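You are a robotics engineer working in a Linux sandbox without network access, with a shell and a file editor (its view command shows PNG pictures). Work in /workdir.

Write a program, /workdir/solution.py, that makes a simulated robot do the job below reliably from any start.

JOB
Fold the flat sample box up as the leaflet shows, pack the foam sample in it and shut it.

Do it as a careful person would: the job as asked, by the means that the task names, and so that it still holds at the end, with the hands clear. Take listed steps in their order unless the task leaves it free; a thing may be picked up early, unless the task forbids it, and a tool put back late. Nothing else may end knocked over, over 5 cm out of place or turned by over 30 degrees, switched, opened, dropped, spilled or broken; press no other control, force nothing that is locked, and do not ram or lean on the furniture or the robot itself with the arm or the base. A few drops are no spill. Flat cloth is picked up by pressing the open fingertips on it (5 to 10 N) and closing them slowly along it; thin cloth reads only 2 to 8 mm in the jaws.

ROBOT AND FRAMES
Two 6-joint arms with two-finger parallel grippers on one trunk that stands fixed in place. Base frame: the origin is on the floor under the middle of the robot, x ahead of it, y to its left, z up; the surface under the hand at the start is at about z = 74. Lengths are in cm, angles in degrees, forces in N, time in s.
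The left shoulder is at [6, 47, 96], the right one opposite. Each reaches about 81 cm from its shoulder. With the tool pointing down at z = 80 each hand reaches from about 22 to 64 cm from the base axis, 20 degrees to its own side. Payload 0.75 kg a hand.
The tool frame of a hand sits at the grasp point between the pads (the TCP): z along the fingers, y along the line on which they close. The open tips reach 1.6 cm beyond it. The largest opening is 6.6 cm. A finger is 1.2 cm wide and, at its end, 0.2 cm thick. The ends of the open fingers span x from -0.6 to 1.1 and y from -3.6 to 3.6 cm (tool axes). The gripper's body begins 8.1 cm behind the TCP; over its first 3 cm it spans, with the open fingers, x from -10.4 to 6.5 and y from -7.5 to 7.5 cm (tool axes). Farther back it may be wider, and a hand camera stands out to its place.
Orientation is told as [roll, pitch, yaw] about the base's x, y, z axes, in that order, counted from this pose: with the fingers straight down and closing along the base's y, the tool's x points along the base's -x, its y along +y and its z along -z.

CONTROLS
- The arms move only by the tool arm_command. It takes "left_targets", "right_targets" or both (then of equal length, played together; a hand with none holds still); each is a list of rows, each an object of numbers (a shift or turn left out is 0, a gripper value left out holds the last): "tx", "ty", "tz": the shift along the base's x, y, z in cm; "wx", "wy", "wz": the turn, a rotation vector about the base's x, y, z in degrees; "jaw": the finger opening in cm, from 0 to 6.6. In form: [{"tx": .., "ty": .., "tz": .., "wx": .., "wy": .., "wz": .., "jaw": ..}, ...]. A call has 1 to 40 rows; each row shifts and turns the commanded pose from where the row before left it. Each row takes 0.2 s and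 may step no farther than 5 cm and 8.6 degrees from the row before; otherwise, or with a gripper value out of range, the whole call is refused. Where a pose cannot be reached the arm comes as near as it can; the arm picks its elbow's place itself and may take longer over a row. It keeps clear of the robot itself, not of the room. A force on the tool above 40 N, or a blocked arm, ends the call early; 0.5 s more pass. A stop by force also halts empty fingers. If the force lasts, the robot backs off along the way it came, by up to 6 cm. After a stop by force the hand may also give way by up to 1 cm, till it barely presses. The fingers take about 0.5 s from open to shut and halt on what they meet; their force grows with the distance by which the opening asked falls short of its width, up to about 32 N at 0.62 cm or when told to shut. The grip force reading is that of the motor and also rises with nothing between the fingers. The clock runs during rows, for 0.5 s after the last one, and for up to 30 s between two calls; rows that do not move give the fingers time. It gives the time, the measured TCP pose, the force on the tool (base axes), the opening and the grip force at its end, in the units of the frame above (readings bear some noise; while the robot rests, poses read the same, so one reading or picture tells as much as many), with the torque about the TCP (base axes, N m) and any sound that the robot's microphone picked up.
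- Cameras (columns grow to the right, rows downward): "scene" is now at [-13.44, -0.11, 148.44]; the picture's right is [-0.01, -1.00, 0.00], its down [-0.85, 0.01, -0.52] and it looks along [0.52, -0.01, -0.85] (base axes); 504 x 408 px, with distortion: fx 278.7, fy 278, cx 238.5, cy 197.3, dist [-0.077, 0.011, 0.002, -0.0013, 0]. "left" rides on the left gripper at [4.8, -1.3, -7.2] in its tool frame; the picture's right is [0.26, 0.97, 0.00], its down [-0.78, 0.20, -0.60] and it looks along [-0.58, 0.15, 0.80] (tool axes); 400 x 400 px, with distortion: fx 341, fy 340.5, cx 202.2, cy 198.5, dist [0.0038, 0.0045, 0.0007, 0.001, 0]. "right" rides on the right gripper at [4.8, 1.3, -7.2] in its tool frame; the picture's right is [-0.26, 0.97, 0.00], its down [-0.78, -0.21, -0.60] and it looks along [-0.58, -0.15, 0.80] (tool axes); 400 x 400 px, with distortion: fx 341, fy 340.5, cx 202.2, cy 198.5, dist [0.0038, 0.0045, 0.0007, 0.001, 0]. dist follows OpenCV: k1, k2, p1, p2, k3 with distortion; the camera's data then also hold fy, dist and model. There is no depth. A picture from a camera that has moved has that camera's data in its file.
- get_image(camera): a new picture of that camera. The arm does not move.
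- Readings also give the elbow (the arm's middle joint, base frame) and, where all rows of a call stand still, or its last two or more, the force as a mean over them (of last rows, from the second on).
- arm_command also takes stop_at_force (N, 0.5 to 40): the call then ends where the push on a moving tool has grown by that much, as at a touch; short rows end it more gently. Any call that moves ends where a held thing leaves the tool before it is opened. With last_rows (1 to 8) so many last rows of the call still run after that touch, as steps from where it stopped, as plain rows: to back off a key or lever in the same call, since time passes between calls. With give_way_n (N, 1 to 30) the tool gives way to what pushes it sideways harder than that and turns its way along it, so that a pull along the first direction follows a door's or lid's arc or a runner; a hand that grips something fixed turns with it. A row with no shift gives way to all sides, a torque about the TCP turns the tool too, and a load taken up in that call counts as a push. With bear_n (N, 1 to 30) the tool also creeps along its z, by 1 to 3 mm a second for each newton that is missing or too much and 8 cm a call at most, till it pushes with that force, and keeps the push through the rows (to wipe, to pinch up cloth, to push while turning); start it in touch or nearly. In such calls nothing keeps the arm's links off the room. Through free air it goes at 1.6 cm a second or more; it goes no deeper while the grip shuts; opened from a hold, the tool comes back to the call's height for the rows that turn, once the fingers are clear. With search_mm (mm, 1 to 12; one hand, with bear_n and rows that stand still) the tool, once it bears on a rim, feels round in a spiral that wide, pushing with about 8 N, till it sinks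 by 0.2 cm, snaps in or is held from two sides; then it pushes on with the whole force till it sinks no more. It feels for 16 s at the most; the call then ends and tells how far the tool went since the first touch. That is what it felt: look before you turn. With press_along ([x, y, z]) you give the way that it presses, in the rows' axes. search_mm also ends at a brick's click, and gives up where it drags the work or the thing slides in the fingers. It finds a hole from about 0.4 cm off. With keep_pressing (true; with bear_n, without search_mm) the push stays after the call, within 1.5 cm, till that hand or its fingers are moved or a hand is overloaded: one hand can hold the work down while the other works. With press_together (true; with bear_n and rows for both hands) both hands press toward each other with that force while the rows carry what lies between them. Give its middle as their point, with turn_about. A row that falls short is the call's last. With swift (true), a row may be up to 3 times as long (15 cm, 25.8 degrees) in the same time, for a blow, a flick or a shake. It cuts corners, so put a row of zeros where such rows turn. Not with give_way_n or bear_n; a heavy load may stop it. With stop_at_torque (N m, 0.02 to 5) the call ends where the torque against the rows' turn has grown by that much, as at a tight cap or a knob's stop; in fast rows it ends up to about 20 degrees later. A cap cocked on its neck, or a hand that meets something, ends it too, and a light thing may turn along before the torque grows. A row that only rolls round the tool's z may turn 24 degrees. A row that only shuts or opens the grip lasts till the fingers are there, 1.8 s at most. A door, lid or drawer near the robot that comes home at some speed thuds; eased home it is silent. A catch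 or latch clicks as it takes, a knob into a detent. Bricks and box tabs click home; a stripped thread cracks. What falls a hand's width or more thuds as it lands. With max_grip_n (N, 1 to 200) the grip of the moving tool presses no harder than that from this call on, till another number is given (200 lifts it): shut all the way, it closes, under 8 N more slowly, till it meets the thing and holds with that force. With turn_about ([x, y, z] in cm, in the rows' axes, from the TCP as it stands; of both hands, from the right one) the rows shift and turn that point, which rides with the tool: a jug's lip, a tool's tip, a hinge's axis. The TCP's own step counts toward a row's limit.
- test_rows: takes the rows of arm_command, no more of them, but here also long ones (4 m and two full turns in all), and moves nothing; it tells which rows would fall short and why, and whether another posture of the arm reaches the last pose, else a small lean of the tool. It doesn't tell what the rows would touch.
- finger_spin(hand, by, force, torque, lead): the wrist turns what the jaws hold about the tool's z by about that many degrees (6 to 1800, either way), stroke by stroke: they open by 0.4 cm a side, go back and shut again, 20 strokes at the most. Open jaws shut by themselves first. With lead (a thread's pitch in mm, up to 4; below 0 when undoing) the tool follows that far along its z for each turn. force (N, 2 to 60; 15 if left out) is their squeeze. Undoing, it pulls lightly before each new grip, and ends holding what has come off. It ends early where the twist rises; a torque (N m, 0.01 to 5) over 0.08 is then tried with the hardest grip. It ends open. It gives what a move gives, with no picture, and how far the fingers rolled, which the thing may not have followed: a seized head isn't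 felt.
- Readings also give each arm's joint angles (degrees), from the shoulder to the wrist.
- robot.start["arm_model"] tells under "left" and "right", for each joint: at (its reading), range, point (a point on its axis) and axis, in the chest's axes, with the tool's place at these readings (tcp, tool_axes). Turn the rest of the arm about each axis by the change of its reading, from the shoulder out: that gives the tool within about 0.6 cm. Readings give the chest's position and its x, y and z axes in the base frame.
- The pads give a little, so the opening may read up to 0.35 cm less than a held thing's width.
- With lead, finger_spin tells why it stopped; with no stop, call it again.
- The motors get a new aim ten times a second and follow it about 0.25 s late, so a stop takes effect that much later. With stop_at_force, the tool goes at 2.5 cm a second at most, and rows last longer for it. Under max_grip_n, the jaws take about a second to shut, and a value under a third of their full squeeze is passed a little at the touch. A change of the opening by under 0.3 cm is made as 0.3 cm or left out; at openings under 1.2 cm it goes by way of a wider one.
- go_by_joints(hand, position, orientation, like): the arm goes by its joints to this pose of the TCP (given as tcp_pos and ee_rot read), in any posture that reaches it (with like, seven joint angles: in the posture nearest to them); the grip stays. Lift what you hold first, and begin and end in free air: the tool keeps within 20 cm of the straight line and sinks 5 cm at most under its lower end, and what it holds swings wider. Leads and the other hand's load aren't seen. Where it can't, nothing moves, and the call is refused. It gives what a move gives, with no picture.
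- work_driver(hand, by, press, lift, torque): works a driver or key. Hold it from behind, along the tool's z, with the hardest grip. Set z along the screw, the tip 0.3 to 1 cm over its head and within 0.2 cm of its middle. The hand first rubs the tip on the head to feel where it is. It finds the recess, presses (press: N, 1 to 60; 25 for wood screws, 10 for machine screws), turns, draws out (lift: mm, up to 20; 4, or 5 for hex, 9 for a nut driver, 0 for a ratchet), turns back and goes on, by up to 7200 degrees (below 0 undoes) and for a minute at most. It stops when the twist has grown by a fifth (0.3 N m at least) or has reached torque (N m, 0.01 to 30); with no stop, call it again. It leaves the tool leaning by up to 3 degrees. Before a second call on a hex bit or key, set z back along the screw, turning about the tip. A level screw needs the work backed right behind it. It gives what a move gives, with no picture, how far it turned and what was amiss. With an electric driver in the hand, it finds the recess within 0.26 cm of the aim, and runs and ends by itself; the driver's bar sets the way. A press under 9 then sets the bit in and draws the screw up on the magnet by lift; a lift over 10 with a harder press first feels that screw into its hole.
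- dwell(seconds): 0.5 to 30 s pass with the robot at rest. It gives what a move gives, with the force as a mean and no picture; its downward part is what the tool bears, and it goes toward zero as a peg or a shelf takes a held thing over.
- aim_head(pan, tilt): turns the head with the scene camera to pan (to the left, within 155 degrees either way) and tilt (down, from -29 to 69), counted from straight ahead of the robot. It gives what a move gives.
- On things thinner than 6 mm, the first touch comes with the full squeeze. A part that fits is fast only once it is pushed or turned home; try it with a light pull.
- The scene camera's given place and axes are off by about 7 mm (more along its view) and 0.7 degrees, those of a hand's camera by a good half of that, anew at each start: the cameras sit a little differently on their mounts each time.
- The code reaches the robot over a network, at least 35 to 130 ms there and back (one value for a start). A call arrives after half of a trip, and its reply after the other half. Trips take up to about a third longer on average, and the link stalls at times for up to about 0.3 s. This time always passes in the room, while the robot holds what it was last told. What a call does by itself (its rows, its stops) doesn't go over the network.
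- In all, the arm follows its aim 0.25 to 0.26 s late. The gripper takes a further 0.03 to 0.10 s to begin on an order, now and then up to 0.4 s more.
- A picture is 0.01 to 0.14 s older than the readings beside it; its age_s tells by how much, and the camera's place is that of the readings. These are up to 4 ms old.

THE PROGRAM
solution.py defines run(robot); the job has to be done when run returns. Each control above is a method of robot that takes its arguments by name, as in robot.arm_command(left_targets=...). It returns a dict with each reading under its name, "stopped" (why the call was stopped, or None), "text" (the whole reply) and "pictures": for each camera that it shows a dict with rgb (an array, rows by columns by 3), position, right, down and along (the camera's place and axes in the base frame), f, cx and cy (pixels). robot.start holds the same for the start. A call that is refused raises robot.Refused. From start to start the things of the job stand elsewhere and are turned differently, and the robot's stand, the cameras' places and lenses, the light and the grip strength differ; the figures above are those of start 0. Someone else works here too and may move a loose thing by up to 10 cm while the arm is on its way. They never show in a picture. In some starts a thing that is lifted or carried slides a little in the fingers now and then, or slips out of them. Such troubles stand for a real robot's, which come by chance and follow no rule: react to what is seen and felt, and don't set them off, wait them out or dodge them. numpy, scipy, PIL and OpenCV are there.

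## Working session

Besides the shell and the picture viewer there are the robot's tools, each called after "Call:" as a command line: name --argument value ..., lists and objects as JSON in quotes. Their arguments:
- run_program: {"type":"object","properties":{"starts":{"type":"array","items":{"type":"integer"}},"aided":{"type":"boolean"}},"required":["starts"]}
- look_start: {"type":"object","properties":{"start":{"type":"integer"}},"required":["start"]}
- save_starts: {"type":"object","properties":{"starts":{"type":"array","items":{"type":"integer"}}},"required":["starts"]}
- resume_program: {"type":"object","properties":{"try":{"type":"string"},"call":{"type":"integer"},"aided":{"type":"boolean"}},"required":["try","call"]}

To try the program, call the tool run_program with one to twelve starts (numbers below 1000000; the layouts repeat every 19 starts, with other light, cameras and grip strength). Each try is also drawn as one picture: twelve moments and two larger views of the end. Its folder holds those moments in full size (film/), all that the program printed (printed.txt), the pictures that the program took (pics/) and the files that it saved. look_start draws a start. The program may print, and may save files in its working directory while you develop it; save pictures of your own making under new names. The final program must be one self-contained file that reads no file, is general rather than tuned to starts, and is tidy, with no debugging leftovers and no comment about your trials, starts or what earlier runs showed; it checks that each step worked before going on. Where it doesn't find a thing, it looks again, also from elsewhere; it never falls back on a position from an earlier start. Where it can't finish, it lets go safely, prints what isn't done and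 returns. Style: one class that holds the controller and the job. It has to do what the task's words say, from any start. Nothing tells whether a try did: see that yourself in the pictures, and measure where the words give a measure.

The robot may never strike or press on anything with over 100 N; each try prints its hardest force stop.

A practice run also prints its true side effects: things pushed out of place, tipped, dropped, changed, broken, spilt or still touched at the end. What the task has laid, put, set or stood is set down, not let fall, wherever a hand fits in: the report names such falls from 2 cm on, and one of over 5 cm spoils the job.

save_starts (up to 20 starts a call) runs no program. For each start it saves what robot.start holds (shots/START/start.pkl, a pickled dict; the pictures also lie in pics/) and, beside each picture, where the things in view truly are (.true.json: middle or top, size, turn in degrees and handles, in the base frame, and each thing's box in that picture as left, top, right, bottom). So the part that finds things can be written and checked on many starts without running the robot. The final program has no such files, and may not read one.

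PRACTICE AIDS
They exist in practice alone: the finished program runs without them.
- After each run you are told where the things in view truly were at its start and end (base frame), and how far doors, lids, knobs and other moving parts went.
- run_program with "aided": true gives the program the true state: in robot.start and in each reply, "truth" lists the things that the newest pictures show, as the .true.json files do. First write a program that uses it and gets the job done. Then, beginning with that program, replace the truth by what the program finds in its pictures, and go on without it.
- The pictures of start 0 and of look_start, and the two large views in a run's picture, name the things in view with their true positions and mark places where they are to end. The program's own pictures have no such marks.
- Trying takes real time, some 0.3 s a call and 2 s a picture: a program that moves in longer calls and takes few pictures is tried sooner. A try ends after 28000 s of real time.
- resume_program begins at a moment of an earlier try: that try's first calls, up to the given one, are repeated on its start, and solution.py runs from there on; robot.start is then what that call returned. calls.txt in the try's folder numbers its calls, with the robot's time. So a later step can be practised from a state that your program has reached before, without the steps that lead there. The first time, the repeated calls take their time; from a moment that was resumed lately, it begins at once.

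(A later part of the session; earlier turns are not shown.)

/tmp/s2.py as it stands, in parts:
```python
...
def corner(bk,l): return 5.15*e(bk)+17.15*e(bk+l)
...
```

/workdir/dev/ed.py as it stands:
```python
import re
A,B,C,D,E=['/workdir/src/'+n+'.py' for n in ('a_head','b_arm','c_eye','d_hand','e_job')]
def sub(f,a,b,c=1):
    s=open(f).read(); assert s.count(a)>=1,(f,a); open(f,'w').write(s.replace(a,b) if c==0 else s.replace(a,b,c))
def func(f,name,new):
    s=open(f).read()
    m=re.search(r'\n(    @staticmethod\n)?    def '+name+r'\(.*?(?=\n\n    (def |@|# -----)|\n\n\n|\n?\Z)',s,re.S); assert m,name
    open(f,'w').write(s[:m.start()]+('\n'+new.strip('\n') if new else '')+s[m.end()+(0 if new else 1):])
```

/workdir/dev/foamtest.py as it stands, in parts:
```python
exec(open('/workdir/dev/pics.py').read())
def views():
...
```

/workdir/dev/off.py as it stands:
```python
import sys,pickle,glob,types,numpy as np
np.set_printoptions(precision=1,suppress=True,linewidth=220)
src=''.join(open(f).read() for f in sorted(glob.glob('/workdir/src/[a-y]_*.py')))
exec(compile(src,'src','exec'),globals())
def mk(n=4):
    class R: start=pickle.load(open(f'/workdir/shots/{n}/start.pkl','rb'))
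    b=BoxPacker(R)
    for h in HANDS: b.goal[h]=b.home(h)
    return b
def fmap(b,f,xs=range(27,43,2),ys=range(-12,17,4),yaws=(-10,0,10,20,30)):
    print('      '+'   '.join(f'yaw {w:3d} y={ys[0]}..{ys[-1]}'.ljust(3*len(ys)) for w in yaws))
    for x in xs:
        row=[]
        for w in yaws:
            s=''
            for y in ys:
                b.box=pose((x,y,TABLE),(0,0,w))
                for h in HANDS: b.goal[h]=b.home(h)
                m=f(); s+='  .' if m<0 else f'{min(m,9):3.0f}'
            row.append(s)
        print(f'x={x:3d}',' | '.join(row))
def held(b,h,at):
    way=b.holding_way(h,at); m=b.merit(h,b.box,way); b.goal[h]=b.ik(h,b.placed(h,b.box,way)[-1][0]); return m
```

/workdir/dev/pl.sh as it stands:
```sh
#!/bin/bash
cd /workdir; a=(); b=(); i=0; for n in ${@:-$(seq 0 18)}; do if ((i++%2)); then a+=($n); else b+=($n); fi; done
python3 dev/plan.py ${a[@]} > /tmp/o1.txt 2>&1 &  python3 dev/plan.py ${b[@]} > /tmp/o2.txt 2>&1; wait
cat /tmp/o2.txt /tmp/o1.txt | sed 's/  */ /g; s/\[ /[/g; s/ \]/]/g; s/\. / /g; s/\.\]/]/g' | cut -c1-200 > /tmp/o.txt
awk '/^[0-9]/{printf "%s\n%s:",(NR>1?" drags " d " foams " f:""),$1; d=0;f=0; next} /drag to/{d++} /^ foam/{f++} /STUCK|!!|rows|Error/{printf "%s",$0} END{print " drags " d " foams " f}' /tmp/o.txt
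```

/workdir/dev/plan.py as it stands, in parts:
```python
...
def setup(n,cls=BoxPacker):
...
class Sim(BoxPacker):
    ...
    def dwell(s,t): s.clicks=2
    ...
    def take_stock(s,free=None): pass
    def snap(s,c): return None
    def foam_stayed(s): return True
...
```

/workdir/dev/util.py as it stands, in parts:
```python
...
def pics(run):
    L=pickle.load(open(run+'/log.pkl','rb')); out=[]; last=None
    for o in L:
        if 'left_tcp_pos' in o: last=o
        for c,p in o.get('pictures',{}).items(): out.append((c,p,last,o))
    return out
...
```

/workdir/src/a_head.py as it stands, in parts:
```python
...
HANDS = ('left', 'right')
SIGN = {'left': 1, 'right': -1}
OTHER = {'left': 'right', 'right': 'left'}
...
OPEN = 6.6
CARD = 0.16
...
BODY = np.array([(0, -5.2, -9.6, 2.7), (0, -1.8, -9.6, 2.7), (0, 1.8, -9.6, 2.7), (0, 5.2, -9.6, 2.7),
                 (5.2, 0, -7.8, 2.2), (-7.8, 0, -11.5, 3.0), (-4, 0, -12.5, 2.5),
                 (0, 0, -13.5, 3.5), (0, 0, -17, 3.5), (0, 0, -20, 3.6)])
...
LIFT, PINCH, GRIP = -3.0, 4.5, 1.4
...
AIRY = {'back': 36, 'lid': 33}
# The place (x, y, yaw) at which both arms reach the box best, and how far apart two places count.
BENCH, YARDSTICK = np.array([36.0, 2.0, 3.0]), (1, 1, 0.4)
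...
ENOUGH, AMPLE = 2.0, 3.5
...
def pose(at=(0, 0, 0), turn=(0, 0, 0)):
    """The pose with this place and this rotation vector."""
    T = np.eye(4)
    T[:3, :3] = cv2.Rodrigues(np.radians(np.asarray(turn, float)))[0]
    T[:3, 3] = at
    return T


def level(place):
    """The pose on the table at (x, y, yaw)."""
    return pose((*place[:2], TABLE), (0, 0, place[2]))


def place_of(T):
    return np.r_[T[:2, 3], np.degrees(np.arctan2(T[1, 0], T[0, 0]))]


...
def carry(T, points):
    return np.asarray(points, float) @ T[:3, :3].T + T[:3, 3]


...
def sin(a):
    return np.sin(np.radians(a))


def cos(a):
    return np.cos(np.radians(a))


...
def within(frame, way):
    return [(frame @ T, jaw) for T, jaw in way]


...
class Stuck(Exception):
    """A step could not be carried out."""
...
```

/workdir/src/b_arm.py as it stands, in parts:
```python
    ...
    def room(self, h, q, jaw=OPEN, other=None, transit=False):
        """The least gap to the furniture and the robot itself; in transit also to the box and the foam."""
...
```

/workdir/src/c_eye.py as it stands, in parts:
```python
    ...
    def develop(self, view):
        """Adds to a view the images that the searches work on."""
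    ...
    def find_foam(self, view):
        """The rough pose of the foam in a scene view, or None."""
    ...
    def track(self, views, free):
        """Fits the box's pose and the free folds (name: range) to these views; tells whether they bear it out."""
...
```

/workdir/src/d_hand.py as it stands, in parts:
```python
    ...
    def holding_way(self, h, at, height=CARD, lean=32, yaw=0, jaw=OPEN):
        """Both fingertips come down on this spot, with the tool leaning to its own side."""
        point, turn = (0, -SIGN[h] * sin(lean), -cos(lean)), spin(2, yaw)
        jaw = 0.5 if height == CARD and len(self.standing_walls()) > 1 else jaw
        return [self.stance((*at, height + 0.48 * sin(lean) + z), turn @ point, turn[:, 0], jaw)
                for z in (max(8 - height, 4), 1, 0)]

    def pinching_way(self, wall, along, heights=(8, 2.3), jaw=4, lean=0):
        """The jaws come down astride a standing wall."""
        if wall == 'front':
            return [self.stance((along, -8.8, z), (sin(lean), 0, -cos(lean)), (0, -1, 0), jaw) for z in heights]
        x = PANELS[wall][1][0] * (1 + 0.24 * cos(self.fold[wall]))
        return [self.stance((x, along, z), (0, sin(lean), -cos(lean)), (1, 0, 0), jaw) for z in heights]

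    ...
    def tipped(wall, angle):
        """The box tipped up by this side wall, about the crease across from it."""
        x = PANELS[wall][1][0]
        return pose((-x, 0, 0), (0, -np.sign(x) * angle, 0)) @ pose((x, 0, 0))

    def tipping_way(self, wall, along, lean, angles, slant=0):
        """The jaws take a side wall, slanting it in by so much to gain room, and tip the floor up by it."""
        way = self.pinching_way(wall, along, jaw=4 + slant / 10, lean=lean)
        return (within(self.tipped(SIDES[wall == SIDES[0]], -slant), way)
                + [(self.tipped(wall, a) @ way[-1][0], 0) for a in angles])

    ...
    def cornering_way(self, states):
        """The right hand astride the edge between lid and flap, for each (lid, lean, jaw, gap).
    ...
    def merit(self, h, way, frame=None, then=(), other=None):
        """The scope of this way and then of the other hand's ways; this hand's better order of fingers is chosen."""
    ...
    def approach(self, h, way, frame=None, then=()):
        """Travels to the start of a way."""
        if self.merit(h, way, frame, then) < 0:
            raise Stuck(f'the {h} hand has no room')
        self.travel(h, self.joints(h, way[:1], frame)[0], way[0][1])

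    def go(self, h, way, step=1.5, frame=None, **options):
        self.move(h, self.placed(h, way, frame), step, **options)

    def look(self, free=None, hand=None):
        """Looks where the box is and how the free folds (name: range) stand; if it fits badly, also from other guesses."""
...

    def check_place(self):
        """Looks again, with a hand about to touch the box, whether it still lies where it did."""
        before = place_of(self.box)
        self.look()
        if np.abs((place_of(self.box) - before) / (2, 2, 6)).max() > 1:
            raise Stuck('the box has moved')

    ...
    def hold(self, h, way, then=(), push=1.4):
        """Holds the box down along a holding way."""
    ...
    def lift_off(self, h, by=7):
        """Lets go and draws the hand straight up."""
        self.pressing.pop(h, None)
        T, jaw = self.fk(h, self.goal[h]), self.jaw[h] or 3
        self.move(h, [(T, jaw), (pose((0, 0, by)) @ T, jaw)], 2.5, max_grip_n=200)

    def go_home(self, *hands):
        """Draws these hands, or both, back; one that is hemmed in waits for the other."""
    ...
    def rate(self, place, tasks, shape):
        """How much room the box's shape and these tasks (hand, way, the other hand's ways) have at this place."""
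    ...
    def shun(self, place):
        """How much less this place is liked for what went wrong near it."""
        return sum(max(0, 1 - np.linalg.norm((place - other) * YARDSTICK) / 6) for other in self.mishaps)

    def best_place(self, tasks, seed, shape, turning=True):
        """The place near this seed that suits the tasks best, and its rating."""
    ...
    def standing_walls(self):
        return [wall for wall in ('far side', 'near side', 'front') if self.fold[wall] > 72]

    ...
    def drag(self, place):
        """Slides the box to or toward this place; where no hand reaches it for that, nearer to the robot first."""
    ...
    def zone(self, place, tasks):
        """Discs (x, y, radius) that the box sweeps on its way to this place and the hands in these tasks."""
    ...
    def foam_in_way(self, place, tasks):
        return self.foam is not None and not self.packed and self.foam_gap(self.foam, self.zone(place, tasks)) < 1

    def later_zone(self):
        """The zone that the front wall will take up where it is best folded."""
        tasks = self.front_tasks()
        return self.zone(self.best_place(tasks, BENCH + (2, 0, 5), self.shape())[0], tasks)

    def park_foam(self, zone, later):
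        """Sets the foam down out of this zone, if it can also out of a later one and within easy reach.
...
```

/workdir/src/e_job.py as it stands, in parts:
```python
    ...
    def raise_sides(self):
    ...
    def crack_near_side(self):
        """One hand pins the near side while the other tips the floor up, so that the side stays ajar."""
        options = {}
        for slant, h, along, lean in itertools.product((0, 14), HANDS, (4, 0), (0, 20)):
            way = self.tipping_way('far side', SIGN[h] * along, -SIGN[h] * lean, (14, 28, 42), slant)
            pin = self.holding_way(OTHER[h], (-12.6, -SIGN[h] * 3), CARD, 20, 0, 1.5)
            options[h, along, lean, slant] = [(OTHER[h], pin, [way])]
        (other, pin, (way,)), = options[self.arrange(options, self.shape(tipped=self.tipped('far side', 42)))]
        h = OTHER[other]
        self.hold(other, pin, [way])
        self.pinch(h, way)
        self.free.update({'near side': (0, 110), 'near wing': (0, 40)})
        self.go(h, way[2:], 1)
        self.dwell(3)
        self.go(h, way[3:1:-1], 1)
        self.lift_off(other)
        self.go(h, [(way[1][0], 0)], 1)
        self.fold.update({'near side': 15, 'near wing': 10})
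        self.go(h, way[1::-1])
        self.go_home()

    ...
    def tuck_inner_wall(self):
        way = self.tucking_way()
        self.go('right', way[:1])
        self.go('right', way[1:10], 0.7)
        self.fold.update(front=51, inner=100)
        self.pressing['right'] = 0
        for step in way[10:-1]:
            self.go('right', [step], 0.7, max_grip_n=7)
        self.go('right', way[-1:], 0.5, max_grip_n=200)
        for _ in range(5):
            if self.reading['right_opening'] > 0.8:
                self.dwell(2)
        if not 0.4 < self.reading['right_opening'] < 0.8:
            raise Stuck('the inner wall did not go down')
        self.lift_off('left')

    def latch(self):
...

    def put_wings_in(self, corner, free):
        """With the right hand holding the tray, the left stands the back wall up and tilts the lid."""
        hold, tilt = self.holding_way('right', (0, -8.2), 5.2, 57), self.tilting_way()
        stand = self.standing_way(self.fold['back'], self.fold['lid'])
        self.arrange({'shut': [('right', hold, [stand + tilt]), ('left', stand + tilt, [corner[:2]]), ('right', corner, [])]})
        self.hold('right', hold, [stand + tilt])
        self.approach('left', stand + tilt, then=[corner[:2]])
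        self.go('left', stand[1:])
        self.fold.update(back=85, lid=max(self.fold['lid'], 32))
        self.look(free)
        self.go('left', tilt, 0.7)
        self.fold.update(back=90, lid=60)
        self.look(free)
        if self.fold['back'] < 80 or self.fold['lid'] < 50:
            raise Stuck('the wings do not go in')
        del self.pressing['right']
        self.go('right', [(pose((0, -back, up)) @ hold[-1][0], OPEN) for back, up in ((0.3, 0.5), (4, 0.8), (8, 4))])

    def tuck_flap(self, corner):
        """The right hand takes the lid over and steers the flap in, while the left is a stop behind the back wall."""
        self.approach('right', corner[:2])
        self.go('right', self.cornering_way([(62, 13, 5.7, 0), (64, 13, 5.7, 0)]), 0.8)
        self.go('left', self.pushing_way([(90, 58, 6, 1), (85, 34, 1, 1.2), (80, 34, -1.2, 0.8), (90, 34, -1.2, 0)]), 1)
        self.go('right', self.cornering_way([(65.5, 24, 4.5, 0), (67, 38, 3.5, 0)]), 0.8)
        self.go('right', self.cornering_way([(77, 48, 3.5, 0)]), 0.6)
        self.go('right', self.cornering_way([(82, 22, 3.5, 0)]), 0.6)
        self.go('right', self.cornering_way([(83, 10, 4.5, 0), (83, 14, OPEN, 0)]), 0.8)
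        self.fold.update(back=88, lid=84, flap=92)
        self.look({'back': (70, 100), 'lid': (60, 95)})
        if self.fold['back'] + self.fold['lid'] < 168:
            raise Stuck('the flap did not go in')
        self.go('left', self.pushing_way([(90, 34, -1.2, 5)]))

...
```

```bash
cd /workdir && for s in 40 42 43 46 55 69 53; do grep -E "latch:" runs/086_start$s/trace.txt | sed -E 's/ (fs|ns|ffe|fbe|nfe|nbe|fw|nw|flap|back|lid|front)=[-0-9]+//g; s/<[a-z_]*:[0-9]*//; s/  +/ /g; s/ j[0-9.]+ \[[^]]*\]//' | cut -c1-100; echo; done
```

```text
#283 latch:1699 l:[-9.3 -8.7 6.6] miss[ 0. 0.1 -0.1] top=73 inner=107
#284 settle:367 l:[-9.3 -8.6 6.2] miss[ 0. -0. 0.3] top=73 inner=107
#285 settle:367 l:[-9.3 -8.8 6.9] miss[ 0. 0.2 -0.4] top=73 inner=107
#286 settle:367 l:[-9.3 -8.8 7.1] miss[ 0. 0.2 -0.6] top=73 inner=107
#287 latch:1702 l:[-9.3 -8.6 5.3] miss[ 0. -0.1 0.1] top=74 inner=106
#288 latch:1702 l:[-9.2 -8.7 5.2] miss[-0.1 0.1 0.2] tilt 2 top=77 inner=104
#289 latch:1705 r:[ 3.9 -9.1 0.6] miss[0.2 0.3 0.5] tilt 3 top=93 inner=87
#290 lift_off:1177 l:[-9.3 -8.7 7.1] miss[0.1 0. 5.3] top=93 inner=87

#279 latch:1699 l:[-9.4 -8.8 6.5] miss[ 0.1 0.1 -0.1] top=73 inner=107
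#280 settle:367 l:[-9.3 -8.5 6.2] miss[ 0.1 -0.1 0.2] top=73 inner=107
#281 settle:367 l:[-9.2 -8.5 6.2] miss[-0. -0.2 0.3] top=73 inner=107
#282 settle:367 l:[-9.1 -8.9 6.6] miss[-0.2 0.2 -0.2] top=74 inner=107
#283 latch:1702 l:[-9.2 -8.4 5. ] miss[ 0. -0.2 0.3] top=74 inner=107
#284 latch:1702 l:[-9.2 -8.6 4.9] miss[-0. -0. 0.5] tilt 2 top=77 inner=104
#285 latch:1705 r:[ 4. -9. 0.8] miss[0.2 0.2 0.3] tilt 3 top=90 inner=90
#286 lift_off:1177 l:[-9.1 -8.5 12.2] miss[-0.1 -0.2 0.2] top=90 inner=90
#287 latch:1714 r:[ 4. -9. 7.8] miss[0.1 0.3 0.2] top=90 inner=90

#343 latch:1699 l:[-9.1 -9. 6.8] miss[-0.1 0.3 -0.3] top=73 inner=107
#344 settle:367 l:[-9.2 -8.8 6.4] miss[-0. 0.2 0. ] top=73 inner=107
#345 settle:367 l:[-9.4 -8.4 6. ] miss[ 0.1 -0.2 0.5] top=73 inner=107
#346 settle:367 l:[-9.4 -8.4 6.1] miss[ 0.1 -0.2 0.3] top=73 inner=107
#347 latch:1702 l:[-9.4 -8.7 5.4] miss[0.2 0. 0. ] top=74 inner=106
#348 latch:1702 l:[-9.4 -8.8 5.3] miss[0.1 0.2 0. ] tilt 2 top=76 inner=105
#349 latch:1705 r:[ 4. -9.1 1.2] miss[ 0.1 -0. -0.1] tilt 2 top=92 inner=88
#350 lift_off:1177 l:[-9. -8.4 12.2] miss[-0.3 -0.2 0.2] top=92 inner=88
#351 latch:1714 r:[ 4. -9.3 7.7] miss[0. 0.2 0.3] top=92 inner=88

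#324 latch:1699 l:[-9.4 -8.7 6.4] miss[0.1 0. 0. ] top=74 inner=106
#325 settle:367 l:[-9.3 -8.6 6.3] miss[ 0. -0. 0.2] top=74 inner=106
#326 settle:367 l:[-9.3 -8.5 6.3] miss[ 0. -0.1 0.2] top=74 inner=106
#327 settle:367 l:[-9.2 -8.6 6.3] miss[-0. -0. 0.1] top=74 inner=106
#328 latch:1702 l:[-9.1 -8.8 5.5] miss[-0.1 0.1 -0.1] top=74 inner=106
#329 latch:1702 l:[-9.2 -8.8 5.3] miss[-0.1 0.2 0.1] tilt 1 top=76 inner=105
#330 latch:1705 r:[ 4.3 -9.1 0.8] miss[-0.1 0.1 0.3] tilt 1 top=92 inner=87
#331 lift_off:1177 l:[-9.3 -8.8 12.4] miss[ 0.1 0.1 -0.1] top=92 inner=87
#332 latch:1714 r:[ 4. -9.1 7.5] miss[0.1 0.2 0.5] top=92 inner=87

#253 latch:1699 l:[-9.4 -8.8 6.5] miss[ 0.1 0.1 -0. ] top=74 inner=106
#254 settle:367 l:[-9.2 -8.7 6.4] miss[-0.1 -0. 0.1] top=74 inner=106
#255 latch:1702 l:[-9.3 -8.6 5.2] miss[ 0.1 -0. 0.2] top=74 inner=106
#256 latch:1702 l:[-9.3 -8.9 5.1] miss[0. 0.2 0.3] tilt 3 top=79 inner=101
#257 latch:1705 r:[ 4.2 -8.9 0.9] miss[0.1 0.1 0.2] tilt 4 top=91 inner=89
#258 lift_off:1177 l:[-9.3 -8.6 12.4] miss[ 0.1 -0. -0. ] top=91 inner=89
#259 latch:1714 r:[ 4.2 -9. 7.6] miss[0.1 0.2 0.4] top=91 inner=89

#377 latch:1699 l:[-9.3 -8.6 6.3] miss[ 0.1 -0.1 0.2] top=74 inner=106
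#378 settle:367 l:[-9.1 -8.7 6.6] miss[-0.1 0.1 -0.1] top=74 inner=106
#379 settle:367 l:[-9.2 -8.6 6.4] miss[-0. -0.1 0.1] top=74 inner=106
#380 latch:1702 l:[-9.4 -8.5 5.2] miss[ 0.1 -0.1 0.2] tilt 1 top=75 inner=106
#381 latch:1702 l:[-9.3 -8.8 5.1] miss[0. 0.2 0.3] tilt 4 top=79 inner=101
#382 latch:1705 r:[ 4.2 -8.8 1.5] miss[-0.1 -0.3 -0.4] tilt 6 top=90 inner=89
#383 lift_off:1177 l:[-9.4 -8.5 12.4] miss[ 0.1 -0.1 -0. ] top=90 inner=89
#384 latch:1714 r:[ 4.1 -9.2 8.1] miss[-0. 0.1 -0.1] top=90 inner=89

#282 latch:1699 l:[-9.3 -8.8 6.6] miss[ 0. 0.2 -0.2] top=74 inner=107
#283 settle:367 l:[-9.2 -8.6 6.3] miss[-0.1 -0.1 0.2] top=74 inner=107
#284 settle:367 l:[-9.3 -8.5 6.2] miss[ 0.1 -0.2 0.2] top=74 inner=107
#285 settle:367 l:[-9.3 -8.6 6.4] miss[ 0. -0. 0.] top=74 inner=107
#286 latch:1702 l:[-9.3 -8.7 5.6] miss[ 0. 0. -0.2] tilt 1 top=75 inner=105
#287 latch:1702 l:[-9.3 -8.9 5.5] miss[ 0. 0.3 -0.2] tilt 3 top=78 inner=102
#288 latch:1705 r:[ 4.3 -9.2 0.9] miss[-0.2 0.2 0.2] tilt 4 top=94 inner=85
#289 lift_off:1177 l:[-9.1 -8.7 12.4] miss[-0.2 0. 0. ] top=94 inner=85
#290 latch:1714 r:[ 4.4 -9.2 7.8] miss[-0.2 0.1 0.2] top=94 inner=85
```

```bash
cd /workdir && cat > /tmp/d60.py <<'EOF'
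import sys; sys.argv=['x']
exec(open('/workdir/dev/plan.py').read().split("if __name__")[0])
c=pickle.load(open('runs/086_start60/ck_raise_sides2.pkl','rb'))
b=setup(3,Sim); b.__dict__.update(c); b.mishaps=[]
class X(Exception): pass
def arr(options,*swept):
    shape=np.concatenate([b.shape(),*swept]); t=time.process_time()
    for w in (0,15,30,45):
        print('yaw',w)
        for x in range(30,45,2):
            print(x,' '.join(f"{max(b.rate(np.array([x,y,w]),tk,shape) for tk in options.values()):4.1f}" for y in range(-24,13,3)))
    print(time.process_time()-t); raise X
b.arrange=arr
try: b.raise_sides()
except X: pass
EOF
python3 /tmp/d60.py
```

```text
yaw 0
30 -5.9 -5.8 -3.4 -0.9 -0.8 -0.4 -5.8 -5.8 -5.8 -5.8 -5.8 -0.4 -0.8
32 -5.9 -0.9 -3.9 -0.3 -0.2 -3.9 -4.0 -4.0 -4.0 -4.1 -4.1 -4.2 -0.2
34 -5.9 -0.2 -3.7 -3.8 -3.8 -3.9 -3.9 -4.0 -4.0 -4.0 -4.0 -3.9 -3.9
36 -5.9 -1.9 -2.3 -2.3 -2.4 -2.4 -2.5 -2.6 -2.6 -2.7 -2.8 -2.8 -2.9
38 -5.9 -5.9 -1.0 -0.9 -0.7 -0.6 -0.4 -0.2 -0.2 -0.2 -0.2 -0.3 -0.5
40 -5.9 -5.9 -2.9 -2.8 -2.6 -2.5 -2.3 -2.2 -2.0 -1.9 -1.7 -1.1 -1.2
42 -5.9 -5.9 -4.9 -4.7 -4.6 -4.4 -4.3 -4.1 -4.0 -3.8 -3.0 -2.0 -1.1
44 -7.1 -6.9 -6.8 -6.6 -6.5 -6.3 -6.2 -6.0 -5.9 -5.5 -4.3 -3.2 -3.0
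yaw 15
30 -5.9 -5.9 -4.6 -4.6 -4.6 -4.5 -2.1 -2.1 -2.1 -2.1 -2.1 -2.1 -2.1
32 -5.9 -5.9 -0.4 -0.5 -0.7 -1.0 -1.3 -1.7 -2.5 -1.8 -1.0 -0.4 -1.5
34 -5.9 -5.9 -1.1 -1.3 -1.6 -1.9 -2.3 -1.8 -1.2 -0.4 -2.8 -0.0 -2.4
36 -5.9 -5.9 -1.8 -0.4 -0.4 -0.3 -0.3 -0.3 -0.2 -0.2 -0.2 -0.2 -0.2
38 -5.9 -5.9 -5.9 -1.3  1.1  1.1  0.5 -0.1 -0.7 -1.1 -1.3 -1.6 -1.4
40 -5.9 -5.9 -5.9 -0.3 -0.8 -0.3 -1.0 -1.6 -2.1 -2.8 -2.8 -3.5 -3.3
42 -5.9 -5.9 -5.9 -0.6 -1.4 -1.8 -2.4 -3.0 -3.5 -4.3 -4.6 -5.0 -5.3
44 -5.9 -5.9 -5.9 -2.2 -2.8 -3.5 -4.0 -4.6 -5.0 -5.8 -6.3 -6.5 -7.2
yaw 30
30 -10.0 -10.0 -10.0 -10.0 -10.0 -10.0 -10.0 -10.0 -10.0 -10.0 -10.0 -10.0 -10.0
32 -8.0 -8.0 -8.0 -8.0 -8.0 -8.0 -8.0 -8.0 -8.0 -8.0 -8.0 -8.0 -8.0
34 -6.0 -6.0 -6.0 -6.0 -6.0 -6.0 -6.0 -6.0 -6.0 -6.0 -6.0 -6.0 -6.0
36 -5.9 -5.9 -5.9 -4.0 -4.0 -4.0 -4.0 -4.0 -4.0 -4.0 -4.0 -4.0 -4.0
38 -5.9 -5.9 -5.9 -2.0 -2.0 -2.0 -2.0 -2.3 -3.3 -3.9 -5.2 -5.0 -4.9
40 -5.9 -5.9 -5.9 -5.9 -0.4 -1.5 -2.4 -3.6 -4.6 -5.4 -6.3 -7.0 -6.8
42 -5.9 -5.9 -5.9 -5.9 -1.5 -2.7 -3.8 -4.9 -5.7 -7.0 -7.4 -8.6 -8.7
44 -5.9 -5.9 -5.9 -5.9 -2.9 -3.9 -4.9 -6.1 -6.9 -8.2 -8.8 -10.0 -10.7
yaw 45
30 -16.2 -16.2 -16.2 -16.2 -16.2 -16.2 -16.2 -16.2 -16.2 -16.2 -16.2 -16.2 -16.2
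32 -14.2 -14.2 -14.2 -14.2 -14.2 -14.2 -14.2 -14.2 -14.2 -14.2 -14.2 -14.2 -14.2
34 -12.2 -12.2 -12.2 -12.2 -12.2 -12.2 -12.2 -12.2 -12.2 -12.2 -12.2 -12.2 -12.2
36 -10.2 -10.2 -10.2 -10.2 -10.2 -10.2 -10.2 -10.2 -10.2 -10.2 -10.2 -10.2 -10.2
38 -8.2 -8.2 -8.2 -8.2 -8.2 -8.2 -8.2 -8.2 -8.2 -8.2 -8.2 -8.2 -8.2
40 -6.2 -6.2 -6.2 -6.2 -6.2 -6.2 -6.2 -6.2 -7.0 -8.4 -9.4 -9.2 -9.1
42 -5.9 -5.9 -5.9 -5.9 -5.9 -4.2 -5.4 -6.6 -8.4 -9.2 -10.8 -11.1 -11.0
44 -5.9 -5.9 -5.9 -5.9 -5.9 -4.8 -6.3 -7.8 -9.4 -10.3 -12.1 -13.1 -12.9
11.878276166000001
```

```bash
cd /workdir && cat > /tmp/d60.py <<'EOF'
import sys; sys.argv=['x']
exec(open('/workdir/dev/plan.py').read().split("if __name__")[0])
c=pickle.load(open('runs/086_start60/ck_raise_sides2.pkl','rb'))
b=setup(3,Sim); b.__dict__.update(c); b.mishaps=[]
shape=np.concatenate([b.shape(),b.shape(tipped=b.tipped('far side',42))])
for pl_ in ((32,0,0),(34,0,0),(36,0,0),(32,0,10),(34,0,10),(36,0,10),(36,-9,10)):
    B=level(pl_); print(pl_,'shape %.1f'%b.rate(np.array(pl_,float),[],shape))
    for h in HANDS:
        print('  tip',h,[round(float(b.merit(h,b.tipping_way('far side',SIGN[h]*al,-SIGN[h]*le,(14,28,42),sl),B,other=False)),1) for sl in (0,14,22) for al in (4,0) for le in (0,20)],
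          'pin',[round(float(b.merit(OTHER[h],b.holding_way(OTHER[h],(-12.6,-SIGN[h]*3),CARD,le,SIGN[h]*yw,1.5),B,other=False)),1) for le,yw in ((20,0),(20,35),(30,35),(20,60),(35,0))])
EOF
python3 /tmp/d60.py
```

```text
(32, 0, 0) shape 3.5
  tip left [3.3, 3.4, -0.0, 3.2, 5.9, 4.2, 4.3, 5.7, 6.2, 2.0, 5.2, 3.8] pin [-4.4, -4.1, -3.7, -1.6, -6.1]
  tip right [3.0, 2.6, -0.1, 2.8, 5.5, 4.2, 4.3, 5.7, 5.8, 2.0, 5.2, 3.8] pin [-4.0, -3.8, -3.3, -1.2, -5.9]
(34, 0, 0) shape 3.5
  tip left [1.4, 1.5, -5.9, 1.2, 4.0, 4.0, 3.3, 3.8, 4.2, 2.5, 4.0, 4.0] pin [-4.1, -2.0, -0.8, 1.2, -6.1]
  tip right [1.0, 0.7, -5.9, 0.9, 3.6, 3.5, 3.3, 3.8, 3.8, 2.5, 4.0, 4.0] pin [-4.0, -1.6, -0.4, 1.6, -5.8]
(36, 0, 0) shape 1.8
  tip left [-0.5, -0.5, -5.9, -0.7, 2.0, 2.0, 1.8, 1.8, 2.3, 2.3, 2.1, 2.1] pin [-3.1, 0.8, 2.1, 4.1, -3.9]
  tip right [-0.9, -1.2, -5.9, -1.0, 1.6, 1.6, 1.8, 1.8, 1.9, 1.9, 2.1, 2.1] pin [-2.6, 1.2, 2.6, 4.5, -3.3]
(32, 0, 10) shape 2.8
  tip left [4.3, 5.0, 2.7, 4.1, 6.9, 4.0, 4.8, 5.8, 7.1, 2.5, 5.3, 4.4] pin [-4.2, -2.3, -0.8, 0.8, -6.1]
  tip right [2.7, 1.7, -5.9, 2.6, 5.1, 2.3, 3.8, 3.6, 5.4, 2.3, 5.1, 3.6] pin [-5.0, -4.0, -4.9, -2.5, -1.9]
(34, 0, 10) shape 3.5
  tip left [2.4, 3.1, 0.6, 2.2, 4.9, 4.6, 3.8, 4.1, 5.2, 2.8, 4.3, 4.3] pin [-3.7, 0.5, 2.1, 3.0, -4.2]
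  tip right [0.6, -0.2, -5.9, 0.7, 3.2, 1.8, 2.8, 3.2, 3.4, 1.8, 4.3, 3.2] pin [-4.0, -3.2, -2.6, 0.2, -1.7]
(36, 0, 10) shape 1.9
  tip left [0.4, 1.1, -5.9, 0.3, 3.0, 3.0, 2.1, 2.1, 3.2, 3.2, 2.4, 2.4] pin [-1.5, 3.4, 4.7, 4.6, -1.2]
  tip right [-5.9, -2.1, -5.9, -1.3, 1.3, 1.0, 1.5, 1.9, 1.5, 1.4, 2.4, 2.3] pin [-3.4, -0.6, 0.3, 3.1, -1.3]
(36, -9, 10) shape 3.4
  tip left [-5.9, 0.7, -5.9, -5.9, -5.9, 2.6, -5.9, 1.5, -5.9, 2.8, -5.9, 1.9] pin [-1.6, 3.3, 4.7, 4.4, -1.3]
  tip right [-1.6, -1.4, -0.7, -1.7, 0.8, -1.4, 1.7, 0.0, 1.0, -1.4, 1.9, 0.0] pin [-3.2, -0.4, 0.5, 3.3, -0.4]
```

```bash
cd /workdir && cat > /tmp/d60.py <<'EOF'
import sys; sys.argv=['x']
exec(open('/workdir/dev/plan.py').read().split("if __name__")[0])
c=pickle.load(open('runs/086_start60/ck_raise_sides2.pkl','rb'))
b=setup(3,Sim); b.__dict__.update(c); b.mishaps=[]
shape=np.concatenate([b.shape(),b.shape(tipped=b.tipped('far side',42))])
def pin(h,le,inw,x=-12.6): return within(pose((x,-SIGN[h]*3,0),(0,inw,0)),b.holding_way(OTHER[h],(0,0),CARD,le,0,0.8))
for le,inw in ((20,0),(20,10),(10,10),(0,10),(20,14),(10,14)):
    T=pin('left',le,inw)[-1][0]; body=np.r_[BODY,BODY*(-1,1,1,1)]; P=carry(T,body[:,:3])
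    print(le,inw,'floor gap %.1f'%(-sin(42)*(P[:,0]+9.62)+cos(42)*P[:,2]-body[:,3]).min())
for pl_ in ((32,0,0),(34,0,0),(36,0,0),(32,0,10),(34,0,10),(36,0,10),(36,-9,10),(35,-3,15)):
    B=level(pl_); print(pl_,'shape %.1f'%b.rate(np.array(pl_,float),[],shape))
    for h in HANDS:
        w=b.tipping_way('far side',SIGN[h]*4,0,(14,28,42),14)
        print('  ',h,round(b.merit(h,w,B,other=False),1),'pin',[(round(float(b.merit(OTHER[h],pin(h,le,inw),B,other=False)),1),round(float(b.merit(OTHER[h],pin(h,le,inw),B,[w],other=False)),1)) for le,inw in ((20,0),(20,10),(10,10),(0,10),(20,14),(10,14))])
EOF
python3 /tmp/d60.py
```

```text
20 0 floor gap 3.8
20 10 floor gap 1.8
10 10 floor gap 2.1
0 10 floor gap 2.2
20 14 floor gap 1.0
10 14 floor gap 1.3
(32, 0, 0) shape 3.5
   left 5.9 pin [(-4.1, -4.1), (-3.0, -3.0), (-2.4, -2.6), (-2.4, -4.9), (-2.6, -2.6), (-2.1, -3.3)]
   right 5.5 pin [(-4.0, -4.0), (-2.9, -2.9), (-2.3, -3.4), (-2.3, -6.4), (-2.3, -2.3), (-1.8, -4.1)]
(34, 0, 0) shape 3.5
   left 4.0 pin [(-4.1, -4.1), (-2.2, -2.2), (-1.8, -1.9), (-1.8, -4.9), (-1.2, -1.5), (-0.8, -3.2)]
   right 3.6 pin [(-4.0, -4.0), (-1.8, -2.0), (-1.3, -3.4), (-1.4, -6.4), (-0.7, -0.9), (-0.3, -4.0)]
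(36, 0, 0) shape 1.8
   left 2.0 pin [(-3.1, -3.1), (-0.0, -0.2), (0.2, -1.9), (0.2, -4.9), (1.2, 1.0), (1.5, -3.1)]
   right 1.6 pin [(-2.6, -2.6), (0.5, 0.3), (0.8, -3.3), (0.7, -6.4), (1.7, 1.5), (2.0, -4.0)]
(32, 0, 10) shape 2.8
   left 6.9 pin [(-4.2, -4.2), (-2.8, -2.8), (-2.4, -2.5), (-2.5, -4.7), (-1.9, -1.9), (-1.7, -3.4)]
   right 5.1 pin [(-4.5, -4.5), (-2.8, -2.8), (-2.5, -3.7), (-2.5, -6.4), (-2.5, -2.5), (-1.9, -4.3)]
(34, 0, 10) shape 3.5
   left 4.9 pin [(-3.7, -3.7), (-0.9, -1.0), (-0.9, -1.9), (-1.3, -4.7), (0.2, 0.1), (0.2, -3.3)]
   right 3.2 pin [(-4.0, -4.0), (-2.4, -2.4), (-1.7, -2.4), (-1.4, -2.4), (-1.4, -1.7), (-0.7, -2.4)]
(36, 0, 10) shape 1.9
   left 3.0 pin [(-1.5, -1.5), (1.6, 1.6), (1.4, -1.8), (1.0, -4.7), (2.9, 2.8), (2.7, -3.2)]
   right 1.3 pin [(-3.4, -3.4), (-0.4, -0.8), (0.3, -1.4), (0.6, -1.4), (0.8, 0.4), (1.5, -1.4)]
(36, -9, 10) shape 3.4
   left -5.9 pin [(-1.6, -5.9), (1.5, -5.9), (1.3, -5.9), (0.9, -5.9), (2.7, -5.9), (2.6, -5.9)]
   right 0.8 pin [(-3.2, -3.2), (-0.2, -0.6), (0.5, -3.9), (0.8, -6.8), (1.0, 0.6), (1.7, -4.4)]
(35, -3, 15) shape 2.4
   left 4.4 pin [(-1.7, -1.7), (1.3, 1.3), (1.0, -1.9), (0.4, -4.5), (2.5, 2.5), (2.2, -3.3)]
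   right 2.0 pin [(-1.2, -1.2), (-1.7, -1.7), (-0.8, -1.3), (-0.3, -1.3), (-0.6, -1.0), (0.3, -1.3)]
```

```bash
cd /workdir && cat > /tmp/e7.py <<'EOF'
exec(open('/workdir/dev/ed.py').read())
sub(E,"""        for slant, h, along, lean in itertools.product((0, 14), HANDS, (4, 0), (0, 20)):
            way = self.tipping_way('far side', SIGN[h] * along, -SIGN[h] * lean, (14, 28, 42), slant)
            pin = self.holding_way(OTHER[h], (-12.6, -SIGN[h] * 3), CARD, 20, 0, 1.5)
            options[h, along, lean, slant] = [(OTHER[h], pin, [way])]
""","""        for inward, slant, h, along, lean in itertools.product((0, 12), (0, 14), HANDS, (4, 0), (0, 20)):
            way = self.tipping_way('far side', SIGN[h] * along, -SIGN[h] * lean, (14, 28, 42), slant)
            pin = within(pose((-12.6, -SIGN[h] * 3, 0), (0, inward, 0)), self.holding_way(OTHER[h], (0, 0), CARD, 20, 0, 1.3))
            options[h, along, lean, slant, inward] = [(OTHER[h], pin, [way])]
""")
func(D,'arrange','''
    def better_place(self, options, shape, rating):
        """The key of an option and a place, not just here, at which it has more room than this; or None."""
        here, turning, starts, choice = place_of(self.box), bool(self.standing_walls()), [], None
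        for seed in [here, *itertools.product((30, 35, 40), (-15, -7, 0, 9), (0, 15, 35) if turning else here[2:])]:
            starts += sorted((self.rate(seed, tasks, shape), key, tuple(seed)) for key, tasks in options.items())[-3:]
        for i, (_, key, seed) in enumerate(sorted(starts, reverse=True)[:30]):
            if i >= 4 and rating > ENOUGH - 0.2 or i >= 14 and rating > 1:
                break
            place, value = self.best_place(options[key], seed, shape, turning)
            if value > rating and np.linalg.norm((place - here) * YARDSTICK) > 1.2:
                rating, choice = value, (key, place)
        return choice

    def arrange(self, options, *swept):
        """Brings the box where one of these options (key: tasks) and the shapes that it sweeps have room.

        Clears the foam out of the way and gives that option's key.
        """
        for _ in range(9):
            here, shape = place_of(self.box), np.concatenate([self.shape(), *swept])
            ratings = {key: self.rate(here, tasks, shape) for key, tasks in options.items()}
            key, place = max(ratings, key=ratings.get), here
            rating = ratings[key] - self.shun(here)
            if rating < ENOUGH:
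                key, place = self.better_place(options, shape, rating + 0.4) or (key, here)
            if self.foam_in_way(place, options[key]):
                if not self.park_foam(self.zone(place, options[key]), self.later_zone()):
                    self.mishaps.append(place)
            elif place is not here:
                self.drag(place)
            elif ratings[key] > 0.3:
                return key
            else:
                self.mishaps.append(here)
        raise Stuck('there is no room to work')
''')
sub(E,"""        self.lift_off('left')
        self.go('right', self.pinching_way('front', PINCH, [1.1, 8], 3), frame=held)""","""        self.go('left', way[:1])
        self.go_home('left')
        self.go('right', self.pinching_way('front', PINCH, [1.1, 8], 3), frame=held)""")
sub(E,"""        for _ in range(5):
            if self.reading['right_opening'] > 0.8:""","""        for _ in range(12):
            if self.reading['right_opening'] > 0.8:""")
sub(E,"""        self.hold('right', hold, [stand + tilt])
        self.approach('left', stand + tilt, then=[corner[:2]])
        self.go('left', stand[1:])
        self.fold.update(back=85, lid=max(self.fold['lid'], 32))
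        self.look(free)
        self.go('left', tilt, 0.7)
        self.fold.update(back=90, lid=60)
        self.look(free)
        if self.fold['back'] < 80 or self.fold['lid'] < 50:
""","""        self.hold('right', hold, [stand + tilt], 2.3)
        self.approach('left', stand + tilt, then=[corner[:2]])
        self.go('left', stand[1:])
        self.fold.update(back=85, lid=max(self.fold['lid'], 32))
        self.check_place(free)
        self.go('left', tilt, 0.7)
        self.fold.update(back=90, lid=60)
        self.check_place(free)
        if self.fold['back'] < 80 or self.fold['lid'] < 50:
""")
sub(D,'''    def check_place(self):
        """Looks again, with a hand about to touch the box, whether it still lies where it did."""
        before = place_of(self.box)
        self.look()
        if np.abs((place_of(self.box) - before) / (2, 2, 6)).max() > 1:''','''    def check_place(self, free=None):
        """Looks again whether the box still lies where it did."""
        before = place_of(self.box)
        self.look(free)
        if np.abs((place_of(self.box) - before) / (2.5, 2.5, 7)).max() > 1:''')
EOF
python3 /tmp/e7.py; cat > /tmp/lk.py <<'EOF'
exec(open('/workdir/dev/pics.py').read())
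free={'back': (0, 100), 'lid': (-15, 100), 'flap': (0, 110)}
for f in sorted(glob.glob('/workdir/runs/086*/log.pkl')):
    L=pickle.load(open(f,'rb')); b=mk(int(f.split('start')[1].split('/')[0].split('_')[0])%19)
    c=pickle.load(open(f.replace('log.pkl','ck_shut_lid.pkl'),'rb')); b.table,b.leaflet,b.hues=c['table'],c['leaflet'],c['hues']
    for l in L:
        if l['n']>c['n']+3 and l['fold']['lid']>55:
            v=b.develop(dict(l['view'])); b.mount['scene']=l['mount']; o=[]
            for g in [{}]+[{n:lo+k*(hi-lo) for n,(lo,hi) in free.items()} for k in (.2,.4,.7,.9)]:
                b.box,b.fold=l['box'],{**l['fold'],**g}; r=b.track([v],free); o.append(f"{r[0]}/{r[1]}:{b.fold['back']:.0f},{b.fold['lid']:.0f}")
            print(f[18:25],l['n'],f"exp {l['fold']['lid']:.0f}",*o,'foam',b.find_foam(v) is not None)
EOF
python3 /tmp/lk.py
```

```text
start40 430 exp 60 213/24:89,66 131/104:78,60 120/151:43,33 151/93:87,65 210/29:89,66 foam False
start40 440 exp 84 246/2:87,85 237/2:89,83 177/24:83,90 265/17:83,89 235/26:84,89 foam False
start40 447 exp 92 333/0:85,98 260/39:83,12 267/46:84,22 308/0:83,95 331/0:85,99 foam False
start42 392 exp 60 225/9:90,60 226/10:89,60 227/12:89,60 229/16:89,60 225/11:90,60 foam False
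start42 402 exp 84 238/2:87,85 175/24:94,78 175/28:94,78 232/2:84,87 239/2:91,81 foam False
start42 409 exp 92 352/0:86,97 214/34:86,97 348/0:86,97 336/0:86,97 352/0:86,97 foam False
start43 485 exp 60 163/47:88,59 91/90:79,60 65/127:81,66 163/48:87,60 191/59:90,38 foam False
start43 495 exp 84 222/88:85,-1 120/151:65,32 281/36:44,34 128/134:49,53 227/81:81,5 foam True
start43 503 exp 92 215/34:90,87 441/9:46,30 426/13:39,37 361/24:48,29 214/33:91,87 foam True
start43 530 exp 60 179/44:86,71 110/88:75,73 97/120:36,32 184/47:83,72 172/83:84,73 foam False
start43 540 exp 84 270/17:84,90 167/37:84,90 248/23:89,101 249/16:84,90 210/8:84,90 foam False
start43 547 exp 92 348/0:84,100 215/36:84,99 330/9:85,100 301/0:84,94 260/0:84,100 foam False
start46 509 exp 60 224/19:89,63 48/99:102,66 222/18:89,63 223/19:89,64 223/19:89,63 foam False
start46 519 exp 84 213/2:87,86 213/126:46,41 180/138:65,26 249/17:84,89 198/1:87,86 foam False
start46 527 exp 92 345/0:85,98 263/104:84,41 271/68:84,10 251/139:33,58 368/0:85,98 foam False
start49 372 exp 60 228/19:89,64 233/14:88,64 229/19:88,64 179/68:64,86 227/21:89,64 foam False
start49 382 exp 84 234/11:84,88 181/141:45,41 182/31:82,90 238/12:84,88 221/2:87,85 foam False
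start49 389 exp 92 370/0:85,98 355/20:85,98 269/69:84,12 349/0:84,95 367/0:85,98 foam False
start52 407 exp 60 224/20:90,64 223/20:89,64 223/20:89,64 223/21:90,64 223/21:90,64 foam False
start52 417 exp 84 217/1:88,86 176/27:86,87 221/130:57,16 239/9:86,88 231/2:87,86 foam False
start52 425 exp 92 372/0:85,98 287/43:84,11 273/62:84,11 338/0:83,96 352/0:85,98 foam False
start53 426 exp 60 232/11:90,63 137/104:66,74 100/99:82,91 231/11:89,64 229/14:89,63 foam False
start53 436 exp 84 260/15:85,87 179/27:85,87 180/28:84,88 230/14:85,87 252/7:90,83 foam False
start53 444 exp 92 357/0:85,98 272/32:84,24 296/45:84,19 341/1:83,94 381/0:86,97 foam False
start55 374 exp 60 218/16:89,63 218/16:88,64 81/96:33,43 216/18:88,63 219/19:88,63 foam False
start55 384 exp 84 245/5:85,86 247/15:85,87 246/18:85,86 249/19:84,87 246/5:85,86 foam False
start55 391 exp 92 354/0:85,97 288/56:84,8 277/45:84,8 336/1:84,94 354/0:85,97 foam False
start56 373 exp 60 232/19:87,66 151/107:70,70 234/19:87,66 232/21:87,67 230/21:87,66 foam False
start56 383 exp 84 236/33:87,87 178/30:84,90 179/28:86,87 254/9:83,90 242/33:87,87 foam False
start56 390 exp 92 357/0:84,95 356/5:85,98 356/0:85,98 355/0:83,95 378/0:85,98 foam False
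start58 392 exp 60 221/22:90,65 35/101:101,64 149/94:81,79 220/21:89,65 219/24:89,65 foam False
start58 402 exp 84 254/9:85,87 184/133:46,40 181/32:85,87 226/9:85,88 252/18:86,86 foam False
start58 410 exp 92 380/0:85,98 221/34:85,98 273/57:84,11 356/1:84,94 371/0:85,98 foam False
start60 610 exp 60 186/30:90,65 186/29:90,66 61/168:46,43 128/123:84,67 186/34:90,65 foam False
start60 620 exp 84 222/8:87,86 54/94:88,73 172/31:85,85 221/15:87,87 198/6:87,86 foam False
start60 627 exp 92 326/16:86,97 251/18:85,43 265/23:85,42 318/15:86,97 325/16:86,97 foam False
start69 516 exp 60 194/41:90,64 112/119:39,35 132/139:50,44 141/131:84,66 197/40:90,64 foam False
start69 526 exp 84 187/3:86,87 166/29:87,86 210/17:84,89 235/15:85,88 202/3:87,86 foam False
start69 533 exp 92 366/0:84,98 295/22:84,10 288/15:84,11 295/1:83,94 366/0:84,98 foam False
```

```bash
cd /workdir && cat > /tmp/e8.py <<'EOF'
exec(open('/workdir/dev/ed.py').read())
func(E,'shut_lid','''
    def lid_slope(self):
        """Looks how far the lid has gone over, from 0 to 180; while the foam shows, no fit of a shut one is believed."""
        if self.find_foam(self.look(LID)) is not None and self.fold['back'] + self.fold['lid'] > 160:
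            self.fold.update(back=44, lid=32)
            self.look(LID)
        return self.fold['back'] + self.fold['lid']

    def shut_lid(self):
        self.foam = None
        press = self.cornering_way([(83, 14, OPEN, 4), (83, 14, OPEN, 0), (91.5, 20, OPEN, 0)])
        if self.lid_slope() < 168:
            corner = self.cornering_way([(62, 13, 5.7, 4), (67, 38, 3.5, 0), (77, 48, 3.5, 0)]) + press
            self.put_wings_in(corner)
            self.tuck_flap(corner)
        else:
            self.arrange({'press': [('right', press, [])]})
            self.approach('right', press)
        self.pressing['right'] = 0
        self.go('right', press[1:], 0.6)
        self.dwell(5)
        self.fold.update(back=88, lid=92, flap=88)
        self.lift_off('right')
        self.go_home()
        if self.lid_slope() < 175 or self.fold['back'] < 80:
            raise Stuck('the lid does not stay shut')
''')
func(E,'is_shut','')
sub(E,"def put_wings_in(self, corner, free):","def put_wings_in(self, corner):")
sub(E,"self.check_place(free)","self.check_place(LID)",0)
sub(E,"""        self.look({'back': (70, 100), 'lid': (60, 95)})
        if self.fold['back'] + self.fold['lid'] < 168:
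""","""        if self.lid_slope() < 168:
""")
sub(A,"""# The place (x, y, yaw) at which""","""# The ranges in which these folds are looked for while the lid is being shut.
LID = {'back': (0, 100), 'lid': (-15, 100), 'flap': (0, 110)}
# The place (x, y, yaw) at which""")
EOF
python3 /tmp/e8.py; sed -n '/def tuck_flap/,/def let_go/p' src/e_job.py; sed -i 's/    def snap(s,c): return None/    def snap(s,c): return None\n    def find_foam(s,v): return None/' dev/plan.py; time dev/pl.sh
```

```text
    def tuck_flap(self, corner):
        """The right hand takes the lid over and steers the flap in, while the left is a stop behind the back wall."""
        self.approach('right', corner[:2])
        self.go('right', self.cornering_way([(62, 13, 5.7, 0), (64, 13, 5.7, 0)]), 0.8)
        self.go('left', self.pushing_way([(90, 58, 6, 1), (85, 34, 1, 1.2), (80, 34, -1.2, 0.8), (90, 34, -1.2, 0)]), 1)
        self.go('right', self.cornering_way([(65.5, 24, 4.5, 0), (67, 38, 3.5, 0)]), 0.8)
        self.go('right', self.cornering_way([(77, 48, 3.5, 0)]), 0.6)
        self.go('right', self.cornering_way([(82, 22, 3.5, 0)]), 0.6)
        self.go('right', self.cornering_way([(83, 10, 4.5, 0), (83, 14, OPEN, 0)]), 0.8)
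        self.fold.update(back=88, lid=84, flap=92)
        if self.lid_slope() < 168:
            raise Stuck('the flap did not go in')
        self.go('left', self.pushing_way([(90, 34, -1.2, 5)]))

    def let_go(self):

0: rows 2657 drags 5 foams 2
2: rows 2708 drags 4 foams 2
4: rows 2561 drags 4 foams 2
6: rows 2885 drags 6 foams 3
8: rows 3044 drags 8 foams 2
10: rows 2623 drags 4 foams 2
12: rows 3094 drags 8 foams 2
14: rows 2655 drags 6 foams 2
16: rows 2875 drags 7 foams 2
18: rows 2645 drags 5 foams 2
1: rows 2723 drags 5 foams 2
3: rows 3443 drags 11 foams 4
5: rows 3392 drags 10 foams 4
7: rows 2532 drags 4 foams 2
9: rows 2797 drags 6 foams 2
11: rows 2843 drags 6 foams 2
13: rows 2738 drags 5 foams 2
15: rows 2648 drags 5 foams 2
17: !! left leeway 24 room 0.4 ['roll:1222', 'prepare_lid:1760', '<module>:49'] rows 2529 drags 4 foams 2
real	2m13.651s
user	4m21.858s
sys	0m0.652s
```

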